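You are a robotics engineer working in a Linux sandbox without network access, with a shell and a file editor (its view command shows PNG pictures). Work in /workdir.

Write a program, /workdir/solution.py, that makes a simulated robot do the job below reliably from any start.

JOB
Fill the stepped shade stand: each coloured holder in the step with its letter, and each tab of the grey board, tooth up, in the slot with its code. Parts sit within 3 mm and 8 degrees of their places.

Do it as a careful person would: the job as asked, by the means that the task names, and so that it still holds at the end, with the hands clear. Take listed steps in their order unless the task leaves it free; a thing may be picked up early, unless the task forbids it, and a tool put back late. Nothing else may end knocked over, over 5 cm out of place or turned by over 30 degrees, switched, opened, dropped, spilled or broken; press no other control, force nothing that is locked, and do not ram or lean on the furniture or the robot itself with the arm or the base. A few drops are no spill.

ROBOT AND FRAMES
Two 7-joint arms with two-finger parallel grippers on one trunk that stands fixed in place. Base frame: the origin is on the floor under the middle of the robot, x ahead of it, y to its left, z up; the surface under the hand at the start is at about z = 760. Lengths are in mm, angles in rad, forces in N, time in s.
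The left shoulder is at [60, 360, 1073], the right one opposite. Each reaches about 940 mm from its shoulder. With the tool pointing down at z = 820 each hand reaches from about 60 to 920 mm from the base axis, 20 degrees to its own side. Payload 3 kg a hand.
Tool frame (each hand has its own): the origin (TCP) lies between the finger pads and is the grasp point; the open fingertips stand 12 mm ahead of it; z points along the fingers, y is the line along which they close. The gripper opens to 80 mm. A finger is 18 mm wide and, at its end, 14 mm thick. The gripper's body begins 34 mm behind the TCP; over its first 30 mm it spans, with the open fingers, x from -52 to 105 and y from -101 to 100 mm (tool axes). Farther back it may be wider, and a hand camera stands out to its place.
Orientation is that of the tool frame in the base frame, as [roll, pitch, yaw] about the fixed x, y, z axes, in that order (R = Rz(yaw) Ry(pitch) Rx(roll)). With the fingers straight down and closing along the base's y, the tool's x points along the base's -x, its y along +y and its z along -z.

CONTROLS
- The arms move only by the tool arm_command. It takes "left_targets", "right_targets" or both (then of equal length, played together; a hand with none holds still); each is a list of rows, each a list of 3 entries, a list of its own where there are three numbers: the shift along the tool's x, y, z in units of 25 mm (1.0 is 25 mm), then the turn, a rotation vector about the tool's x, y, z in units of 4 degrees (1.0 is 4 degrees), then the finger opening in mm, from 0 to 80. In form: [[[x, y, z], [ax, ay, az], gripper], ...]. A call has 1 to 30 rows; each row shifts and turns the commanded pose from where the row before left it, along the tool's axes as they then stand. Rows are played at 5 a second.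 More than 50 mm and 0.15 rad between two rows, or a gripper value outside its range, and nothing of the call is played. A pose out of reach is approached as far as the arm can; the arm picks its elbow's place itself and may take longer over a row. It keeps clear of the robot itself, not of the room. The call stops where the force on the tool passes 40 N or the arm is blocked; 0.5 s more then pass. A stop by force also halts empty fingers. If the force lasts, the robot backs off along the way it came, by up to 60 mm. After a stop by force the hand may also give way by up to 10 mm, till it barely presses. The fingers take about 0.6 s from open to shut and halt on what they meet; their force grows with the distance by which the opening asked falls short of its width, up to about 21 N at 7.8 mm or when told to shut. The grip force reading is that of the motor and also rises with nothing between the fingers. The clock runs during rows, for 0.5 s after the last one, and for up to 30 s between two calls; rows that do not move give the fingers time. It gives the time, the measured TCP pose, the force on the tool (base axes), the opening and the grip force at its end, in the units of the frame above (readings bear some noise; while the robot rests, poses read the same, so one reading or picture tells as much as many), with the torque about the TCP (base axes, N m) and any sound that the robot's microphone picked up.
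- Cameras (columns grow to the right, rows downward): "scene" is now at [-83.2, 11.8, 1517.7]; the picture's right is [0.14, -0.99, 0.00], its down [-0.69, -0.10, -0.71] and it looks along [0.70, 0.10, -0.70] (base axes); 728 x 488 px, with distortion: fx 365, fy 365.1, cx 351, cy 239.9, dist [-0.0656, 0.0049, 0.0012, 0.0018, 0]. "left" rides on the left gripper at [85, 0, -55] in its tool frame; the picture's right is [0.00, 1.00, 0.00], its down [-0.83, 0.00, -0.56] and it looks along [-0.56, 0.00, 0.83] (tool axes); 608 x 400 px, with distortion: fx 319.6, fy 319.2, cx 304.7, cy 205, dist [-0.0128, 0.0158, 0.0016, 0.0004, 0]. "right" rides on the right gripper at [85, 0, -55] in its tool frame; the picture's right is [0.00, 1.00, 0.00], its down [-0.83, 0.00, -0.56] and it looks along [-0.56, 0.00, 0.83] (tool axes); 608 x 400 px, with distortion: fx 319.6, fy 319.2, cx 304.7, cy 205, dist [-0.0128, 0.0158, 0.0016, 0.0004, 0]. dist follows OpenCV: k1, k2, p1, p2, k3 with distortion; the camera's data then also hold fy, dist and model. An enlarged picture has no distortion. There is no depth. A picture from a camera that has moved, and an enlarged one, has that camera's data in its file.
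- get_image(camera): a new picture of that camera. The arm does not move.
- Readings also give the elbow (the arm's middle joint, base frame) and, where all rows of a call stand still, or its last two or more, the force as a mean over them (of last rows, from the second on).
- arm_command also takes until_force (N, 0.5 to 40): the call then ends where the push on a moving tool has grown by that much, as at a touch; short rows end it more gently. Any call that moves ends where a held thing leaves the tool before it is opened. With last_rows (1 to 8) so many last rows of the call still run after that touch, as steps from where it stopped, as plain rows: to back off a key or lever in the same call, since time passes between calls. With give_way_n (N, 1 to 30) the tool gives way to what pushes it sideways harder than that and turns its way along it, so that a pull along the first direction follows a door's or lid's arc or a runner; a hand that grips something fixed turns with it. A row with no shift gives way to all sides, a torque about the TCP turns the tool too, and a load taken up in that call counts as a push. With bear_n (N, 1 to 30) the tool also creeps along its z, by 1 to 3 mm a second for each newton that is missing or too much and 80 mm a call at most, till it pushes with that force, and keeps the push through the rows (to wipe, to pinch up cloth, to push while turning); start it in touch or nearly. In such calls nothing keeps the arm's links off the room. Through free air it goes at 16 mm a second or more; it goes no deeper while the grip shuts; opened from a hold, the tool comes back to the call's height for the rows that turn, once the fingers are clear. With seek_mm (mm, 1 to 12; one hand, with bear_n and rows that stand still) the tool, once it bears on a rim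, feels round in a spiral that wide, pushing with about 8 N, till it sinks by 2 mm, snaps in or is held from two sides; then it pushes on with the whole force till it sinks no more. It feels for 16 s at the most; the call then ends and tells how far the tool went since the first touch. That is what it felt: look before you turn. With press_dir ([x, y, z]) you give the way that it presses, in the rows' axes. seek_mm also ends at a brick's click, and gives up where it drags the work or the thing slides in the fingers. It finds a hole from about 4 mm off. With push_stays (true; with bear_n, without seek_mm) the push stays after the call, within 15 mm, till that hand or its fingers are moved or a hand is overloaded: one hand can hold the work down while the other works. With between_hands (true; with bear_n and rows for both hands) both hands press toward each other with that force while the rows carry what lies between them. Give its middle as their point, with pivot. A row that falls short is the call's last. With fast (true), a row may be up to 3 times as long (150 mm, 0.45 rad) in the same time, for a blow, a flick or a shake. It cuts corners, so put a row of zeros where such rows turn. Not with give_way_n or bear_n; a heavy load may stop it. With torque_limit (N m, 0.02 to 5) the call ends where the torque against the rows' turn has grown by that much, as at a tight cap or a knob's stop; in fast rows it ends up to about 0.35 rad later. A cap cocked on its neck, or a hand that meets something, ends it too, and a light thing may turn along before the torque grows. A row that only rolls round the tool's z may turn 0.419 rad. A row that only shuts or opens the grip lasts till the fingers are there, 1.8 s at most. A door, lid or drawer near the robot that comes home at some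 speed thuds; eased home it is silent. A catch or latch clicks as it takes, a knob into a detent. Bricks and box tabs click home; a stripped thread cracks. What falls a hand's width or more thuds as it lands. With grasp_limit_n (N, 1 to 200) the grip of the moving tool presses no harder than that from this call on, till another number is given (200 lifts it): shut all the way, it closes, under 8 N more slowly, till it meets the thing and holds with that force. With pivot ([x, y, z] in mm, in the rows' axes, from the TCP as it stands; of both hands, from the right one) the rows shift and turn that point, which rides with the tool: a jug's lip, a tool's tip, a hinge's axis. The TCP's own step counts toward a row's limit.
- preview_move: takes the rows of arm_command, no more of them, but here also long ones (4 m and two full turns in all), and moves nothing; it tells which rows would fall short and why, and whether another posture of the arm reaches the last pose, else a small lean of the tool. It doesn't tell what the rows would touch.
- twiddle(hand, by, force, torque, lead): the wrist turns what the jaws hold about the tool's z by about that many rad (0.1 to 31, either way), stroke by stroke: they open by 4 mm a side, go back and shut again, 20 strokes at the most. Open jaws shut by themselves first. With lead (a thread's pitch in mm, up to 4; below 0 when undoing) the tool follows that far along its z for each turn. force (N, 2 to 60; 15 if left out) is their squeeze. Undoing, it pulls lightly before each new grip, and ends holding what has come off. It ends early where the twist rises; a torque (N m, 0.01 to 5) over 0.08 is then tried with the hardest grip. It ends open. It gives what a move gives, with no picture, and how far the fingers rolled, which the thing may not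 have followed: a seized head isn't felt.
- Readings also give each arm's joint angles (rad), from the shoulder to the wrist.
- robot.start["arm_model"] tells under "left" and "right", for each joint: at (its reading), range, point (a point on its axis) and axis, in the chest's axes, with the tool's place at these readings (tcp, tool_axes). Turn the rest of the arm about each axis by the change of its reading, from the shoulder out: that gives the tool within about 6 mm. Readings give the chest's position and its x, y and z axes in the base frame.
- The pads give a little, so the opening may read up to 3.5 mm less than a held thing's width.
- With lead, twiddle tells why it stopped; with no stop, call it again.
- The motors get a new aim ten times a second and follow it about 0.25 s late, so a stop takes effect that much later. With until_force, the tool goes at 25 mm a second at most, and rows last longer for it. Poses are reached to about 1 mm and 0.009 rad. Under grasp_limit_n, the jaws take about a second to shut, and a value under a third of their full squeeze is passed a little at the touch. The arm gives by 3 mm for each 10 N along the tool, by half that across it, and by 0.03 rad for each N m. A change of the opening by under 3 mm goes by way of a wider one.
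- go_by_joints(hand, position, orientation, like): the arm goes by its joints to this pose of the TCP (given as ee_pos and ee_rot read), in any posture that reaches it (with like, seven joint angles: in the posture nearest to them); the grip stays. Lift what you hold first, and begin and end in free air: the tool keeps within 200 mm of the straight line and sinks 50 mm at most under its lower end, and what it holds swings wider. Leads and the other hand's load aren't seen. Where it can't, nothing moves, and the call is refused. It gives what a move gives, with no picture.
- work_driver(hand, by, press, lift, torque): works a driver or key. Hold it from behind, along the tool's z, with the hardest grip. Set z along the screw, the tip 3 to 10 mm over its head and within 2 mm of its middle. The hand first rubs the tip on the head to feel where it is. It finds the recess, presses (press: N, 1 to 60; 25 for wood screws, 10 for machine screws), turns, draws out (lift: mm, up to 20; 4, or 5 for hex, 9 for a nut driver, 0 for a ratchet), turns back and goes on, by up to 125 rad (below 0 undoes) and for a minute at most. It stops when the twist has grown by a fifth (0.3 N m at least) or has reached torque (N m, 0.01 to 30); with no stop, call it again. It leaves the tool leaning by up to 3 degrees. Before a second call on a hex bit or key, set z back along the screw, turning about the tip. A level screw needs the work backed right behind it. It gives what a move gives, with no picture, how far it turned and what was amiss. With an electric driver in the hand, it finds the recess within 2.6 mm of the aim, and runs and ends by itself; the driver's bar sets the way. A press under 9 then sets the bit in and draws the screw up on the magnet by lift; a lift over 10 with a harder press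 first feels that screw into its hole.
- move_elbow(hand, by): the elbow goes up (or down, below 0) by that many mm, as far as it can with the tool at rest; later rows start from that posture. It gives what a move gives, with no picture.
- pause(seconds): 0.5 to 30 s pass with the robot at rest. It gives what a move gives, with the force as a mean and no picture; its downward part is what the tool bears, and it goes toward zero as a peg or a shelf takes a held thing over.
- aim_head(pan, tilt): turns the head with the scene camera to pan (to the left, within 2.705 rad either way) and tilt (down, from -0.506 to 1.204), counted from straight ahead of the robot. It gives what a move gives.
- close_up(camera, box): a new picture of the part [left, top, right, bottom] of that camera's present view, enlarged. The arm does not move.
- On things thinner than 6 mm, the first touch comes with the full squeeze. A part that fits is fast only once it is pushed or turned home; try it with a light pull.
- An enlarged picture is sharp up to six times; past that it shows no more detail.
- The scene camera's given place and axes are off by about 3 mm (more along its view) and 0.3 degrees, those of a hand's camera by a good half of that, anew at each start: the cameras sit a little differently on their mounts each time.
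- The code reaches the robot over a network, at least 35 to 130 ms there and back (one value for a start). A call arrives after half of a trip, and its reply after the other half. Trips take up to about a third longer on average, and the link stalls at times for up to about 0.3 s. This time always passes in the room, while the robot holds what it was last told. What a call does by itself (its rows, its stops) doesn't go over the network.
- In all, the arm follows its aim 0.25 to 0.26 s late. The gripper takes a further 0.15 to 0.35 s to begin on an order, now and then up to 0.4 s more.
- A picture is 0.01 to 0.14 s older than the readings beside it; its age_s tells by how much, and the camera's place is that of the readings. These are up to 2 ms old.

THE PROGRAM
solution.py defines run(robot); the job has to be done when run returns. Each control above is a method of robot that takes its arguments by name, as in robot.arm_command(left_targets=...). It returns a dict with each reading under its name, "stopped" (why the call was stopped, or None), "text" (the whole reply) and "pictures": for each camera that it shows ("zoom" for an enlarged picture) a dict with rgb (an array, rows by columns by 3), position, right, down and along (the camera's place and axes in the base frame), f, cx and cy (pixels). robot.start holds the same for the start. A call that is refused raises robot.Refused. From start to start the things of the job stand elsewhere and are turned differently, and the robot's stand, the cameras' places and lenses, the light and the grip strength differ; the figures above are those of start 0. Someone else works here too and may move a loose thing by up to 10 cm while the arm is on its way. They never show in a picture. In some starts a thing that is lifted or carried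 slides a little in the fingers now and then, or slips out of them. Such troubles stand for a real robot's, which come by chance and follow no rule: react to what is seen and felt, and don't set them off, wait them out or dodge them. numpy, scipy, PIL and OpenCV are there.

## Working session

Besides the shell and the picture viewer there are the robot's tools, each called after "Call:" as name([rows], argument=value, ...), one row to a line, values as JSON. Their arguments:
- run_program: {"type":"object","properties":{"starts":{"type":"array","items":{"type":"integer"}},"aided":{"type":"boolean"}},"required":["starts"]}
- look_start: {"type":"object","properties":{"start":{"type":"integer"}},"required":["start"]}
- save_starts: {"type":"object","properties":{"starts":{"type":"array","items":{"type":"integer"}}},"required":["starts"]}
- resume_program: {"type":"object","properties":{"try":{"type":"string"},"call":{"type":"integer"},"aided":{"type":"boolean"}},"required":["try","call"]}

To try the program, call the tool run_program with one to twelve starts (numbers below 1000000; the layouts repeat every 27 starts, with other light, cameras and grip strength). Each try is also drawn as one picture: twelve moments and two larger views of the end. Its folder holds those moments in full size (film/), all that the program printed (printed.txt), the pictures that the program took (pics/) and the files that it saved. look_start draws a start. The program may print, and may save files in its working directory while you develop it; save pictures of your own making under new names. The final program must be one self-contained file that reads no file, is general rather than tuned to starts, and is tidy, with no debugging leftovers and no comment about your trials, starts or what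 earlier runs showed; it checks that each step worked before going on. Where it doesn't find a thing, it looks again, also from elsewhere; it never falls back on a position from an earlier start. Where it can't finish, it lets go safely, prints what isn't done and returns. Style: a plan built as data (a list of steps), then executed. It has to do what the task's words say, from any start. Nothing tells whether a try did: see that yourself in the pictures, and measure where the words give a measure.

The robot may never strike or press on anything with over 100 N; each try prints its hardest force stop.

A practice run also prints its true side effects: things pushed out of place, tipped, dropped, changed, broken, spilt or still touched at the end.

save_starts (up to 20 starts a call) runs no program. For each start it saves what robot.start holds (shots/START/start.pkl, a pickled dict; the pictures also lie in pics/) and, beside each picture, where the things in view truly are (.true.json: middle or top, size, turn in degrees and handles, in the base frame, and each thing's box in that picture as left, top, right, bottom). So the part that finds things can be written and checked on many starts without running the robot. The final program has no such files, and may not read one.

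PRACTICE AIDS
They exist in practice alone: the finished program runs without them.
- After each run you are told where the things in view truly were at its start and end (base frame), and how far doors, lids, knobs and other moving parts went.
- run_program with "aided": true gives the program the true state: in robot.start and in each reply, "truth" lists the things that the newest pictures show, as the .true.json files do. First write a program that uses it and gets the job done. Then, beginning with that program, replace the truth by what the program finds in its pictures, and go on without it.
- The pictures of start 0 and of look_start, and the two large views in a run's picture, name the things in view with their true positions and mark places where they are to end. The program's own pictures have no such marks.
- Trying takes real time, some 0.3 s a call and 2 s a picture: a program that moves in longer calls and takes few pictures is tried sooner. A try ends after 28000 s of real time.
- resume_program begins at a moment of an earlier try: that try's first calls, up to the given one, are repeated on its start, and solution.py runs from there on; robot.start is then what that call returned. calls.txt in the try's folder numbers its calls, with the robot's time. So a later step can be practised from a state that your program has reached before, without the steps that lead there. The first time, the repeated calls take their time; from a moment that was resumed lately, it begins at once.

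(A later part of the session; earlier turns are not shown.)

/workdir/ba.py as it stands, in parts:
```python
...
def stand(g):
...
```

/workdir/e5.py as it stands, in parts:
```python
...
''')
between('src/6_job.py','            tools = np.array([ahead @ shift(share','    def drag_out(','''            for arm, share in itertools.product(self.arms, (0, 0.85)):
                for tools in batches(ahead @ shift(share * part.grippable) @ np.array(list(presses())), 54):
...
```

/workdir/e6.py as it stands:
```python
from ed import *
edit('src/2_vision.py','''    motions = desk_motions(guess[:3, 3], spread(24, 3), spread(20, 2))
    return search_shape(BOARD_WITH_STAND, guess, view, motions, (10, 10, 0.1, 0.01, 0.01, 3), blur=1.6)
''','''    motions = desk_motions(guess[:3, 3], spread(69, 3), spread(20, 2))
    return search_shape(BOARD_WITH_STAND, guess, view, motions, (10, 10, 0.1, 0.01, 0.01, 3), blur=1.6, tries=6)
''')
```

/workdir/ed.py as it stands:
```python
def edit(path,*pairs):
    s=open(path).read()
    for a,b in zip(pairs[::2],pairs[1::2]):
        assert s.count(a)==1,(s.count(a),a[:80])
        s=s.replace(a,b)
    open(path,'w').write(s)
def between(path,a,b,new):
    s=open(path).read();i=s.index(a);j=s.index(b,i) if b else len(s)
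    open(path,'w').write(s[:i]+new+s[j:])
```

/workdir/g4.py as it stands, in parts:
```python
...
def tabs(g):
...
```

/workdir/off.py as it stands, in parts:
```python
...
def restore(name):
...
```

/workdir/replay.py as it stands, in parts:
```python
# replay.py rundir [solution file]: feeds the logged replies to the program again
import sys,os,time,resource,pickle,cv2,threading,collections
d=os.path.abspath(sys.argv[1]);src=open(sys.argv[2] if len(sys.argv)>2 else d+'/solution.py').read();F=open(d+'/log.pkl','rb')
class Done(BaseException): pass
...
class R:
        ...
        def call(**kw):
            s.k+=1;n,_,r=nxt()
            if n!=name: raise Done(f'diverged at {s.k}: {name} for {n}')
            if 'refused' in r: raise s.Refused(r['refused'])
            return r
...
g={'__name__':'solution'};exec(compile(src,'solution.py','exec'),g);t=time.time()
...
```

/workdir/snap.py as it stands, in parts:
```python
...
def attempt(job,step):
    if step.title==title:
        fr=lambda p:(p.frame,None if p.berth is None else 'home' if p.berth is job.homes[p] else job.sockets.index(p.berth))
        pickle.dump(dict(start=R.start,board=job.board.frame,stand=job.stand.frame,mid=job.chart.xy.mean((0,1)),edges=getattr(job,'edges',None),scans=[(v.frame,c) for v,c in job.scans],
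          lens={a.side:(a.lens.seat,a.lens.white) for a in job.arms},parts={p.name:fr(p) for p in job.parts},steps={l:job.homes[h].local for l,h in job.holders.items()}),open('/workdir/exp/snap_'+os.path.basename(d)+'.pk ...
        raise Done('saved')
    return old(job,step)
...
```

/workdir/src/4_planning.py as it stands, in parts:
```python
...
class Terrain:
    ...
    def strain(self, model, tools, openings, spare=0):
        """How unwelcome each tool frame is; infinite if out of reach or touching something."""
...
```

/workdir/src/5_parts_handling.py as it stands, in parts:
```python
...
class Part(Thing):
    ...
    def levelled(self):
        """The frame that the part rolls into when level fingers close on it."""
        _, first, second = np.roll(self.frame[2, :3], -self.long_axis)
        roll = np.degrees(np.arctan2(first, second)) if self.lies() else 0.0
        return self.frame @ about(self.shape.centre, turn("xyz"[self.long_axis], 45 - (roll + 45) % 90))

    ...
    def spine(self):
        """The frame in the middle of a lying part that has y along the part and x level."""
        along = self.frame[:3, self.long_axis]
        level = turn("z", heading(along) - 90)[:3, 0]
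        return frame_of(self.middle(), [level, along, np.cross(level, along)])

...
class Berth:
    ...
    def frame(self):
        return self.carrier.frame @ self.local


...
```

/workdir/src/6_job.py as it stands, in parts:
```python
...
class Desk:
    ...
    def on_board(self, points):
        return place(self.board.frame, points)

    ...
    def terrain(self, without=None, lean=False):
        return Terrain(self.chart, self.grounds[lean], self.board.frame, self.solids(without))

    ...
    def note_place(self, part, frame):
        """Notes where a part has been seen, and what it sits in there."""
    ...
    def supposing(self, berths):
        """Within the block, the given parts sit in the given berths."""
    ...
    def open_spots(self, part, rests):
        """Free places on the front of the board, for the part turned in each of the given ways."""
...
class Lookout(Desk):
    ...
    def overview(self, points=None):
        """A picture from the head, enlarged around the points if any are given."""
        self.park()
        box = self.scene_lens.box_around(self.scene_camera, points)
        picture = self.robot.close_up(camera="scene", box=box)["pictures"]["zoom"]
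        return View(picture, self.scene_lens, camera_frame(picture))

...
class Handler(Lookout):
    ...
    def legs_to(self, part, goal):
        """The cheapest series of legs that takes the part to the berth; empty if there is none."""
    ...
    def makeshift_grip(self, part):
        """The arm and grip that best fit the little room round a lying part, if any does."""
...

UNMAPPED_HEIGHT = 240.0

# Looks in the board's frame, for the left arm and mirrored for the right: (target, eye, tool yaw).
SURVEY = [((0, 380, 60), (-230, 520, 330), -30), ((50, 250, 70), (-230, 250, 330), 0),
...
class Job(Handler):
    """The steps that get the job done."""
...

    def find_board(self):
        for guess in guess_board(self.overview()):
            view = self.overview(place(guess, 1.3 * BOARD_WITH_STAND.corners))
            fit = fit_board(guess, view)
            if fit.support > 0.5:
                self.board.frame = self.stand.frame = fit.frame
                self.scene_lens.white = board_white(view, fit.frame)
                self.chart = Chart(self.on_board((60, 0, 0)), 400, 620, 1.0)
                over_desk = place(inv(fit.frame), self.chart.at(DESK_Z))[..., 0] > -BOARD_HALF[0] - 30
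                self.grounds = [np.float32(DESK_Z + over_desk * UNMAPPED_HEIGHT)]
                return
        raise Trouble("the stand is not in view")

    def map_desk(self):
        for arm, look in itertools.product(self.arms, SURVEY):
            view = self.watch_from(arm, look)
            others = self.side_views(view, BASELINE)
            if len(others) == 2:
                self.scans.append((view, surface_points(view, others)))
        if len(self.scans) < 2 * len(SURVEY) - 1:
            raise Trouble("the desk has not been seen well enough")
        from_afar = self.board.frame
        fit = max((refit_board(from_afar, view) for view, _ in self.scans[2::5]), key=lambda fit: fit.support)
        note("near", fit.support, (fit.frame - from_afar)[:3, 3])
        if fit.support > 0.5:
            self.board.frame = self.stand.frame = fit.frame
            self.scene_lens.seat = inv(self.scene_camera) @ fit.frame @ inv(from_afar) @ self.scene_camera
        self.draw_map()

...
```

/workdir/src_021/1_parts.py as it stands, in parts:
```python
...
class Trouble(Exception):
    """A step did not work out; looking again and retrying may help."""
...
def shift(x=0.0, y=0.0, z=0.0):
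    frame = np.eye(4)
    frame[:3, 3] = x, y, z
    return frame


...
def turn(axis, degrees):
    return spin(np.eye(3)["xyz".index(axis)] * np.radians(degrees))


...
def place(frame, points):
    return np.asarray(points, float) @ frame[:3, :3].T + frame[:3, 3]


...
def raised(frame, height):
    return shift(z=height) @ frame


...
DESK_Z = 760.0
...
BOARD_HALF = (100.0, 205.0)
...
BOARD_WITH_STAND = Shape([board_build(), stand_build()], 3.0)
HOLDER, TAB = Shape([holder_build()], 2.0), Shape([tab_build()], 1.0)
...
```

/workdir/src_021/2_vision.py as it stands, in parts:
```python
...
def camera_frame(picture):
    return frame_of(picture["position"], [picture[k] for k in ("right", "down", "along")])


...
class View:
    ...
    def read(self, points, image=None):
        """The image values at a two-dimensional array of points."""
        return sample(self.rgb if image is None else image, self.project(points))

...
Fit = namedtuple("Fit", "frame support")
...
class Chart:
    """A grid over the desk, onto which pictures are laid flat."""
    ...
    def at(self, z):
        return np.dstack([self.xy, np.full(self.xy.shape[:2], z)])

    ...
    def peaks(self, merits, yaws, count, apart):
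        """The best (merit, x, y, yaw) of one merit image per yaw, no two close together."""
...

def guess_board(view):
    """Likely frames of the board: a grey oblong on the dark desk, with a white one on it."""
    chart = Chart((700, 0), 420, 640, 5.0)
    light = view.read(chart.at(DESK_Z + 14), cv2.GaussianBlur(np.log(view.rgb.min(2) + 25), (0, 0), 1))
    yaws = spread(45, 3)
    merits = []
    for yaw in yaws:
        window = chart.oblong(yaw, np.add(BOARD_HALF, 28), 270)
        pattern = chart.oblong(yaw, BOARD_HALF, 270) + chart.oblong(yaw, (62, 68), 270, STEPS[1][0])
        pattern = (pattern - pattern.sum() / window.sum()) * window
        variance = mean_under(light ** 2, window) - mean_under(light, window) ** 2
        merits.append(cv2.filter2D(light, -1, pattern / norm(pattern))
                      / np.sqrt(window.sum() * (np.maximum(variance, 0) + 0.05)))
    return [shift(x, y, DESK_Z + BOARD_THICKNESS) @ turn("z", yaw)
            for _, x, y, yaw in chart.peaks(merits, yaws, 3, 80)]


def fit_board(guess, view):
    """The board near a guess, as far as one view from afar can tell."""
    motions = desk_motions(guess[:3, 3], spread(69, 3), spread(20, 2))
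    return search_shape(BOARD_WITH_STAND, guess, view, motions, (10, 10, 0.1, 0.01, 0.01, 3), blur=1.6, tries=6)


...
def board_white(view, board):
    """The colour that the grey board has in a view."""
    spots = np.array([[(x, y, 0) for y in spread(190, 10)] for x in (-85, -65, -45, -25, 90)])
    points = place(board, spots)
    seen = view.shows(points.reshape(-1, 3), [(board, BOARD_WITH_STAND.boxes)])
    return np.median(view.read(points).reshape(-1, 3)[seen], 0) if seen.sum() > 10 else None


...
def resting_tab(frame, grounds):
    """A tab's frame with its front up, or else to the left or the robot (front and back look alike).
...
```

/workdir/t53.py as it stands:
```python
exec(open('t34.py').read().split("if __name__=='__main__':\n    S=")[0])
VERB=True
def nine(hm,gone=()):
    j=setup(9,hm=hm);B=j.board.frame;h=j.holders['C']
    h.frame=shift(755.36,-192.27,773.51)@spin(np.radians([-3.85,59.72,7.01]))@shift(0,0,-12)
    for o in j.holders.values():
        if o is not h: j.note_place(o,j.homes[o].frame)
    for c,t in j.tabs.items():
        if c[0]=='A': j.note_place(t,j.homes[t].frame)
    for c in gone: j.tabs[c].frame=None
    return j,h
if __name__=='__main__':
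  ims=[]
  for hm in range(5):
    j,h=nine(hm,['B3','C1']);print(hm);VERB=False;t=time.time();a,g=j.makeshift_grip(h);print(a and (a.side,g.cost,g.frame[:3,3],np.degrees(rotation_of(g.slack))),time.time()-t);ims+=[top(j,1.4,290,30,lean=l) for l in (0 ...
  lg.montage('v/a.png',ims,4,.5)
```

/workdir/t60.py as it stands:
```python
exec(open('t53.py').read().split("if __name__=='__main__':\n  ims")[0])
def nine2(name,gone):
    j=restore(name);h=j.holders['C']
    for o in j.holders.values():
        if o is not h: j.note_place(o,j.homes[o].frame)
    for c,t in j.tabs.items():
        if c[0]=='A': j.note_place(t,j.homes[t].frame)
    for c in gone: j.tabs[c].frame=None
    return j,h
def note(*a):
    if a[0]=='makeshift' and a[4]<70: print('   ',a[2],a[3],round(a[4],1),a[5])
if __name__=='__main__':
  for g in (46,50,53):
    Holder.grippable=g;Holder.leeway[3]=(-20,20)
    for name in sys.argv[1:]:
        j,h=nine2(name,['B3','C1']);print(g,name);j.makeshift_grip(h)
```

```bash
cd /workdir; cat exp/e6.py; grep -a -v "makeshift\|watch\|settled\|carrier\|way up" runs/021_start216/notes.txt | awk '/DROP|drop/{f=1} f' | cut -c1-170 | awk 'NR>20' | uniq -f2 | head -120
```

```text
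_rng = np.random.default_rng()
_put = Handler.put
_drops = [0]
def _drop_put(self, arm, berth):
    part = self.held
    if not isinstance(part, Tab) or part.mishaps or _rng.random() < 0.6 or _drops[0] > 3 or any(p.berth is None for p in self.tabs.values() if p is not part):
        return _put(self, arm, berth)
    _drops[0] += 1
    goal = raised(berth.frame @ self.grip.frame, berth.depth + 12)
    carried = np.vstack([both_fingers(FINGER_SKIN, 3), place(inv(self.grip.frame), part.shape.skin)])
    frames, _ = self.terrain(part).route(arm.model, [arm.aim, goal], carried)
    arm.move(frames[:_rng.integers(1, len(frames) + 1)], wait=1)
    note("DROP", part, (arm.pose @ inv(self.grip.frame))[:3, 3])
    arm.set_fingers(20.0)
    arm.set_fingers(0.0)
    raise Trouble("dropped on purpose")
Handler.put = _drop_put
[234 t472.9] STEP put a tab into holder B
[234 t472.9] leg tab B1 left [0.0, 0.0, 37.5] [0.0, -0.0, -1.0] 3.0 [6.1, 37.5, 10.0]
[239 t484.4] gripped tab B1 2.4 0.46 0.1 [0.1, -0.3, 0.1]
[241 t488.9] DROP tab B1 [678.02, 148.47, 868.1]
[243 t491.1] TROUBLE tab B1 dropped on purpose
[248 t499.6] inspect tab B1 0.18 [2.99, 0.19, 0.18] [0.26, -0.65, 0.02]
[250 t502.7] inspect tab B1 0.21 [0.2, 1.1, 0.38] [0.32, -0.29, -2.32]
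[252 t505.7] label tab B1 0.93 [678.12, 148.47, 780.0]
[256 t510.6] tab found 2 0.92 [678.32, 187.65, 767.22] [-1.0, 0.06, 0.03]
[256 t510.6] leg tab B2 left [0.0, 0.0, 37.5] [0.0, -0.0, -1.0] 3.0 [8.0, -176.0, 0.0]
[260 t548.1] gripped tab B2 2.3 0.31 -0.8 [-0.4, 0.5, 0.6]
[264 t554.3] held tab B2 2.3 0.91 [-0.31, -0.35, 0.23] [-0.35, -0.56, 0.02]
[266 t557.6] entered False [-0.04, -0.09, 2.56] [0.0, -2.3, 0.4] 2.3
[270 t565.3] inspect tab B2 0.9 [0.18, 0.01, 0.22] [0.07, 0.31, -0.06]
[270 t565.3] leg tab C3 left [0.0, 0.0, 46.0] [0.0, 0.0, -1.0] 9.6 [60.0, -176.0, 0.0]
[274 t602.5] gripped tab C3 8.8 -0.32 -0.46 [0.3, 0.0, 0.8]
[277 t607.0] held tab C3 8.8 0.93 [0.14, -0.34, 0.23] [-0.33, -0.12, -0.0]
[280 t611.7] entered False [0.75, -0.36, 2.63] [0.1, 0.3, 0.2] 8.8
[284 t617.6] inspect tab C3 0.91 [1.79, 0.63, 0.05] [0.08, 3.11, 0.15]
[284 t617.6] leg tab C4 left [0.0, 0.0, 46.0] [0.0, 0.0, -1.0] 9.6 [60.0, -142.0, 0.0]
[288 t654.9] gripped tab C4 8.9 0.24 -0.09 [-0.6, 0.4, -0.1]
[291 t659.5] held tab C4 8.9 0.95 [-0.12, -0.31, 0.18] [-0.49, -0.03, 0.01]
[294 t664.1] entered False [0.25, 0.49, 1.79] [0.3, -0.7, 0.8] 8.9
[298 t669.6] inspect tab C4 0.89 [0.17, -0.05, 0.22] [0.09, 0.26, -0.4]
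[298 t669.6] leg tab B4 left [0.0, 0.0, 37.5] [0.0, -0.0, -1.0] 3.0 [8.0, -108.0, 0.0]
[302 t707.5] gripped tab B4 2.4 0.13 -0.34 [-0.1, -0.6, 1.1]
[305 t712.3] held tab B4 2.4 0.95 [-0.31, -0.13, 0.2] [0.0, -0.49, -0.11]
[308 t716.7] entered False [0.05, -0.53, 1.86] [0.3, 0.3, 0.1] 2.4
[312 t724.4] inspect tab B4 0.89 [0.22, -0.14, 0.13] [0.14, 0.22, 0.38]
[312 t724.4] TROUBLE put a tab into holder B no hand has room to take tab B1 to its place
[312 t724.4] leg tab B2 left [0.0, 0.0, 37.5] [0.0, -0.0, -1.0] 3.0 [6.1, 12.5, 10.0]
[316 t762.0] gripped tab B2 2.7 0.26 -0.07 [-0.8, -0.5, 0.4]
[319 t766.7] held tab B2 2.7 0.97 [-0.22, -0.01, 0.16] [0.68, -0.07, -0.07]
[321 t770.3] entered False [0.2, -0.39, 2.19] [-0.5, 0.0, 0.4] 2.7
[325 t777.5] inspect tab B2 0.89 [0.73, -0.94, 0.48] [-0.1, 0.4, 0.14]
[325 t777.5] STEP put a tab into holder B
[325 t777.5] leg tab B4 left [0.0, 0.0, 36.88] [0.0, 0.13, -0.99] 3.0 [6.1, -37.5, 10.0]
[329 t786.6] gripped tab B4 2.7 -0.34 -1.24 [0.9, -0.7, 0.4]
[332 t790.2] held tab B4 2.7 0.87 [-0.13, -0.25, 0.09] [0.4, 0.27, -0.52]
[335 t794.6] entered False [0.28, 0.25, 3.17] [-0.9, -0.1, 0.6] 2.7
[339 t801.8] inspect tab B4 0.87 [0.28, 0.48, 0.55] [0.0, 0.08, -0.11]
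[339 t801.8] STEP put a tab into holder B
[339 t801.8] TROUBLE put a tab into holder B no hand has room to take tab B1 to its place
[339 t801.8] STEP put a tab into holder C
[339 t801.8] leg tab C1 left [0.0, 0.0, 46.0] [-0.26, 0.0, -0.97] 9.6 [6.1, 37.5, 10.0]
[343 t837.8] gripped tab C1 8.7 0.0 0.45 [-0.7, 0.0, 0.2]
[346 t841.4] held tab C1 8.7 1.0 [-0.2, -0.17, 0.11] [0.96, 0.04, -0.13]
[348 t845.4] entered False [-0.02, -0.33, 1.29] [-0.5, 0.1, -0.4] 8.7
[352 t851.4] inspect tab C1 0.89 [-0.05, -0.51, 0.52] [0.08, 0.24, -0.08]
[352 t851.4] STEP put a tab into holder C
[352 t851.4] leg tab C3 left [0.0, 0.0, 46.0] [0.13, 0.0, -0.99] 9.6 [6.1, -12.5, 10.0]
[356 t860.4] gripped tab C3 8.8 0.38 -0.0 [0.8, 0.2, -0.7]
[359 t864.5] held tab C3 8.8 0.97 [-0.01, -0.36, 1.25] [-0.32, 1.01, -0.02]
[362 t869.6] entered False [-0.04, 0.27, 2.02] [-0.6, 0.3, -0.1] 8.8
[366 t875.0] inspect tab C3 0.91 [-0.24, -0.2, 0.09] [-0.03, 0.44, -0.05]
[366 t875.0] STEP put a tab into holder C
[366 t875.0] leg tab C2 left [0.0, 0.0, 36.88] [0.0, 0.13, -0.99] 3.0 [6.1, 12.5, 10.0]
[370 t884.6] gripped tab C2 2.5 0.02 0.16 [-0.2, -0.6, 0.2]
[373 t889.0] held tab C2 2.6 1.0 [-0.31, -0.11, 0.14] [0.44, -0.39, -0.21]
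[377 t894.9] entered False [-0.12, -0.49, 1.9] [-0.5, -0.3, 0.5] 2.6
[381 t902.3] inspect tab C2 0.91 [-0.08, -0.44, 0.57] [0.11, 0.28, 0.48]
[381 t902.3] STEP put a tab into holder C
[381 t902.3] TROUBLE put a tab into holder C no hand has room to take tab C4 to its place
[381 t902.3] STEP check the work
[383 t907.3] check tab A1 0.93 [0.63, 1.09]
[383 t907.3] check tab A2 0.81 [1.96, 0.99]
[383 t907.3] check tab A3 0.93 [0.49, 0.62]
[383 t907.3] check tab A4 0.92 [1.06, 2.3]
[383 t907.3] check tab B2 0.85 [0.23, 0.84]
[383 t907.3] check tab B3 0.82 [0.2, 1.15]
[383 t907.3] check tab B4 0.88 [0.35, 1.19]
[383 t907.3] check tab C1 0.77 [0.18, 0.43]
[383 t907.3] check tab C2 0.91 [0.22, 0.39]
[383 t907.3] check tab C3 0.84 [0.14, 0.23]
[383 t907.3] STEP seat holder A
[383 t907.3] STEP seat holder B
[383 t907.3] STEP seat holder C
[383 t907.3] STEP put a tab into holder A
[383 t907.3] STEP put a tab into holder B
[383 t907.3] TROUBLE put a tab into holder B no hand has room to take tab B1 to its place
[383 t907.3] STEP put a tab into holder B
[383 t907.3] TROUBLE put a tab into holder B no hand has room to take tab B1 to its place
[383 t907.3] STEP put a tab into holder B
[383 t907.3] TROUBLE put a tab into holder B no hand has room to take tab B1 to its place
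[383 t907.3] STEP put a tab into holder B
[383 t907.3] TROUBLE put a tab into holder B no hand has room to take tab B1 to its place
[383 t907.3] STEP put a tab into holder C
[383 t907.3] TROUBLE put a tab into holder C no hand has room to take tab C4 to its place
[383 t907.3] STEP put a tab into holder C
[383 t907.3] TROUBLE put a tab into holder C no hand has room to take tab C4 to its place
[383 t907.3] STEP put a tab into holder C
[383 t907.3] TROUBLE put a tab into holder C no hand has room to take tab C4 to its place
[383 t907.3] STEP put a tab into holder C
[383 t907.3] TROUBLE put a tab into holder C no hand has room to take tab C4 to its place
[383 t907.3] STEP clear the hands
[384 t940.9] END cpu 2238.21 wall 3838.14
```

```bash
cd /workdir; export OMP_NUM_THREADS=1; grep -a "DROP\|tab found\|TROUBLE" runs/021_start229/notes.txt | uniq -f2 | head -20 | cut -c1-150; cat > t72.py <<'E'
exec(open('t60.py').read().split("if __name__=='__main__':\n  for g")[0])
def note(*a): pass
j=restore('020_start171');B=j.board.frame
for o in j.holders.values(): j.note_place(o,j.homes[o].frame)
for c,t in j.tabs.items():
    if c[0]=='A' or c=='B3': j.note_place(t,j.homes[t].frame)
t=j.tabs['B1'];t.berth=None
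for yaw in (0,90,180,270):
    t.frame=resting_tab(B@shift(37,80,2.5)@turn('z',yaw)@turn('y',90)@shift(*-TAB.centre),(766.,))
    arm,grip=j.makeshift_grip(t);print(yaw,arm and (arm.side,grip.cost,grip.frame[:3,3]))
    if not arm: continue
    spots=j.open_spots(t,[inv(t.spine())@t.levelled()@shift(*t.shape.centre)])
    tools=np.array([raised(s.frame,3)@grip.frame for s in spots])
    st=j.terrain(t).strain(arm.model,tools,[grip.leaving]*len(spots));print(len(spots),st)
    for k in st.argsort()[:np.isfinite(st).sum()][:6]:
        with j.supposing({t:spots[k]}): print('  ',k,len(j.legs_to(t,j.homes[t])))
E
timeout 550 python3 t72.py
```

```text
[209 t408.2] DROP tab C1 [699.0, 202.43, 826.85]
[211 t411.1] TROUBLE tab C1 dropped on purpose
[225 t438.8] DROP tab B3 [747.84, -49.66, 824.63]
[227 t441.5] TROUBLE tab B3 dropped on purpose
[245 t484.0] tab found 1 0.84 [784.65, -74.88, 765.96] [-0.99, 0.11, 0.04]
[265 t549.2] TROUBLE put a tab into holder B no hand has room to take tab B3 to its place
[344 t776.2] TROUBLE tab B3 tab B3 is not properly between the fingers
[398 t878.0] DROP tab C4 [766.06, 21.93, 881.22]
[400 t880.2] TROUBLE tab C4 dropped on purpose
[414 t903.1] tab found 2 0.89 [789.2, 31.75, 788.31] [-0.0, 0.41, 0.91]
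[414 t903.1] TROUBLE put a tab into holder C no hand has room to take tab C4 to its place
0 None
90 ('left', np.float64(13.418206732134529), array([-10.69,   0.  ,  31.92]))
24 [ inf  inf 1.    inf  inf  inf  inf  inf  inf 3.   3.   1.    inf 3.   0.   1.    inf  inf 1.    inf  inf  inf 0.86  inf]
   14 0
   22 0
   11 0
   2 2
   18 2
   15 0
180 None
270 ('left', np.float64(13.654200476585425), array([-10.79,   0.  ,  26.3 ]))
24 [ inf  inf  inf  inf  inf  inf 3.    inf  inf  inf 0.   1.    inf 1.    inf 1.    inf  inf 1.43  inf  inf  inf 3.    inf]
   10 2
   13 0
   11 0
   15 0
   18 2
   6 0
```

```bash
cd /workdir; export OMP_NUM_THREADS=1; cat > snap2.py <<'E'
# snap2.py rundir call [call...]: replays and saves the state at the first legs_to at or after each call
import sys
calls=sorted(map(int,sys.argv[2:]));del sys.argv[2:]
exec(open('replay.py').read().split("peak=")[0])
old=g['Handler'].legs_to
def legs_to(job,part,goal):
    if g['_DEV'].n>=calls[0]:
        fr=lambda p:(p.frame,'home' if p.berth is not None and p.berth is job.homes[p] else job.sockets.index(p.berth) if p.berth in job.sockets else None)
        pickle.dump(dict(start=R.start,board=job.board.frame,stand=job.stand.frame,mid=job.chart.xy.mean((0,1)),scans=[(v.frame,c) for v,c in job.scans],
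          lens={a.side:(a.lens.seat,a.lens.white) for a in job.arms},parts={p.name:fr(p) for p in job.parts},steps={l:job.homes[h].local for l,h in job.holders.items()}),open('/workdir/exp/snap_'+os.path.basename(d)+'_%d.pkl'%calls.pop(0),'wb'))
        if not calls: raise Done('saved')
    return old(job,part,goal)
g['Handler'].legs_to=legs_to
try: g['run'](R())
except Done as e: print(d,e,time.time()-t)
E
(timeout 570 python3 snap2.py runs/021_start216 256 2>&1 | tail -1) & (timeout 570 python3 snap2.py runs/021_start229 245 2>&1 | tail -1); wait
```

```text
/workdir/runs/021_start229 diverged at 149: arm_command for close_up 118.07730603218079
/workdir/runs/021_start216 diverged at 196: close_up for arm_command 148.10069847106934
```

```bash
cd /workdir; sed -n 322,380p src/2_vision.py
```

```text
        pattern = (pattern - pattern.sum() / window.sum()) * window
        variance = mean_under(light ** 2, window) - mean_under(light, window) ** 2
        merits.append(cv2.filter2D(light, -1, pattern / norm(pattern))
                      / np.sqrt(window.sum() * (np.maximum(variance, 0) + 0.05)))
    return [shift(x, y, DESK_Z + BOARD_THICKNESS) @ turn("z", yaw)
            for _, x, y, yaw in chart.peaks(merits, yaws, 3, 80)]


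def fit_board(guess, view):
    """The board near a guess, as far as one view from afar can tell."""
    motions = desk_motions(guess[:3, 3], spread(69, 3), spread(20, 2))
    return search_shape(BOARD_WITH_STAND, guess, view, motions, (10, 10, 0.1, 0.01, 0.01, 3), blur=1.6, tries=6)


def refit_board(board, view):
    """The board as one close view shows it, starting from a frame that is nearly right."""
    motions = desk_motions(board[:3, 3], spread(18, 1.5), lifts=spread(4, 2))
    return search_shape(BOARD_WITH_STAND, board, view, motions, (4, 4, 4, 0.5, 0.5, 1))


def calibrate(board, views):
    """The board frame on which the views agree; their cameras' seats are corrected to it."""
    lenses = list({id(view.lens): view.lens for view in views}.values())
    doubt = np.array([20, 20, 0.7, 0.001, 0.001, 0.05] + [1.5, 1.5, 2, 0.003, 0.003, 0.003] * len(lenses))
    sightings = []
    for view in views:
        fit = refit_board(board, view)
        if fit.support > 0.6:
            points, pixels, _ = view.edge_points(BOARD_WITH_STAND, fit.frame)
            sightings.append((view, place(inv(fit.frame), points[::8]), pixels[::8]))
    if any(sum(view.lens is lens for view, _, _ in sightings) < 3 for lens in lenses):
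        raise Trouble("the hand cameras did not see the stand well enough")

    def misses(values):
        """The values and the views' errors, each in units of what is to be expected."""
        motions = [motion_of(six) for six in (values * doubt).reshape(-1, 6)]
        for lens, seat in zip(lenses, motions[1:]):
            lens.seat = seat
        return np.concatenate([values] + [
            (view.project(place(board @ motions[0], points)) - pixels).ravel()
            / (AIMING_ERROR * view.focal * np.sqrt(len(points) / 4)) for view, points, pixels in sightings])

    values = least_squares(misses, np.zeros(len(doubt)), loss="soft_l1").x
    if norm(misses(values)) > 12:
        raise Trouble("the views of the stand do not agree")
    note("calibrated", len(sightings), norm(misses(values)), values * doubt)
    return board @ motion_of((values * doubt)[:6])


def board_white(view, board):
    """The colour that the grey board has in a view."""
    spots = np.array([[(x, y, 0) for y in spread(190, 10)] for x in (-85, -65, -45, -25, 90)])
    points = place(board, spots)
    seen = view.shows(points.reshape(-1, 3), [(board, BOARD_WITH_STAND.boxes)])
    return np.median(view.read(points).reshape(-1, 3)[seen], 0) if seen.sum() > 10 else None


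def step_letters(view, board, white):
    """The letter of each step, from the front one back, or None if they are not all clear."""
```

```bash
cd /workdir; export OMP_NUM_THREADS=1; python3 - <<'E'
from ed import *
between('src/6_job.py', '    def find_board(', '    def map_desk(', '''    def board_sightings(self):
        """Fits of the board with their views; the head turns to look again as long as more are wanted."""
        for pan in (None, *HEAD_PANS):
            if pan is not None:
                self.robot.aim_head(pan=pan, tilt=HEAD_TILT)
                self.scene_camera = camera_frame(self.robot.get_image(camera="scene")["pictures"]["scene"])
            for guess in guess_board(self.overview()):
                view = self.overview(place(guess, 1.3 * BOARD_WITH_STAND.corners))
                yield fit_board(guess, view), view

    def find_board(self):
        best = Fit(None, 0.5)
        for count, (fit, view) in enumerate(self.board_sightings(), 1):
            note("board seen", fit.support, fit.frame[:3, 3])
            if fit.support > best.support:
                best, self.scene_lens.white = fit, board_white(view, fit.frame)
            if best.support > 0.68 or (best.frame is not None and count % BOARD_GUESSES == 0):
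                break
        else:
            raise Trouble("the stand is not in view")
        self.board.frame = self.stand.frame = best.frame
        self.chart = Chart(self.on_board((60, 0, 0)), 400, 620, 1.0)
        over_desk = place(inv(best.frame), self.chart.at(DESK_Z))[..., 0] > -BOARD_HALF[0] - 30
        self.grounds = [np.float32(DESK_Z + over_desk * UNMAPPED_HEIGHT)]

''')
edit('src/6_job.py', "UNMAPPED_HEIGHT = 240.0\n", "UNMAPPED_HEIGHT = 240.0\nHEAD_PANS, HEAD_TILT = (-0.25, 0.25), 0.8\n")
edit('src/2_vision.py', "chart.peaks(merits, yaws, 3, 80)]", "chart.peaks(merits, yaws, BOARD_GUESSES, 80)]",
 "def guess_board(view):", "BOARD_GUESSES = 3\n\n\ndef guess_board(view):")
E
cat > exp/e7.py <<'E'
_sightings = Job.board_sightings
def _late_sightings(self):
    import itertools as it
    skip = 3 if int(abs(self.robot.start["left_ee_pos"][0])) % 3 == 0 else 0
    note("SKIP", skip)
    return it.islice(_sightings(self), skip, None)
Job.board_sightings = _late_sightings
E
python3 build.py dev exp/e7.py; cat fake.py | head -40
```

```text
2330 lines
# kinematic stand-in for planner tests
exec(open('off.py').read())
import os
def note(*a):
    if VERB and a[0]!="map": print('    ',' '.join(str(np.round(np.asarray(x,float),1).tolist()) if isinstance(x,(np.ndarray,float,np.floating)) else str(x) for x in a))
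VERB=False
class FR:
    Refused=KeyError
def truth(s):
    T={}
    for c in ('scene','left','right'):
        for t in json.load(open(f'shots/{s}/pics/000_{c}.true.json'))['things']: T[(t['name'],str(t.get('centre')))]=t
    return list(T.values())
def make(s,hm=None):
    r=FR();r.start=pickle.load(open(f'shots/{s}/start.pkl','rb'));T=truth(s)
    j=Job(r);B=j.board.frame=j.stand.frame=true_board({'truth':T});j.chart=Chart(place(B,(60,0,0)),400,620,1.0)
    x,y,_=np.moveaxis(place(inv(B),j.chart.at(760)),-1,0);g=np.zeros(x.shape,np.float32)
    for cx,cy,rr,h in [(48,-353,41,245),(156,-271,52,140),(167,-122,26,66),(147,-155,24,100),(171,-163,9,115),(258,-41,60,70)]: g[np.hypot(x-cx,y-cy)<rr]=h
    j.grounds=[g+760]*2
    if hm!='ideal':
        F=sorted(glob.glob('exp/scan_*'));Bs,S=pickle.load(open(F[s%len(F) if hm is None else int(hm)],'rb'))
        class V: pass
        for q in S:
            v=V();v.frame=B@inv(Bs)@q['frame'];j.scans.append((v,q['cloud'][norm(q['cloud'],axis=1)<FARTHEST]))
        j.draw_map()
    for l,(x,z) in zip('ABC',STEPS): j.homes[j.holders[l]]=Berth(j.stand,shift(x,0,z),6.)
    for c,f in zip('C3 A1 B4 B2 C4 A2 A3 C2 B1 C1 A4 B3'.split(),j.sockets): j.note_place(j.tabs[c],f.frame)
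    j.H=[t for t in T if t['name']=='tab holder']
    return j
def show(legs):
    o=''
    for a,g,b in legs:
        ln=np.degrees(np.arcsin(g.frame[1,2] if g.width!=9.6 else g.frame[0,2]));o+=(a.side[0] if g.width!=9.6 else a.side[0].upper())+(f'{ln:+.0f}' if abs(ln)>1 else '')+(f'@{g.frame[1,3]:.0f}' if abs(g.frame[1,3])>1 else '')
    return o
if __name__=='__main__':
  for s in map(int,sys.argv[1:]):
    j=make(s,os.environ.get('HM'));t=time.time()
    H=sorted(j.H,key=lambda h:h['centre'][1]);H=[H[0],H[2],H[1]]
    out=[]
    for flip in (0,180):
```

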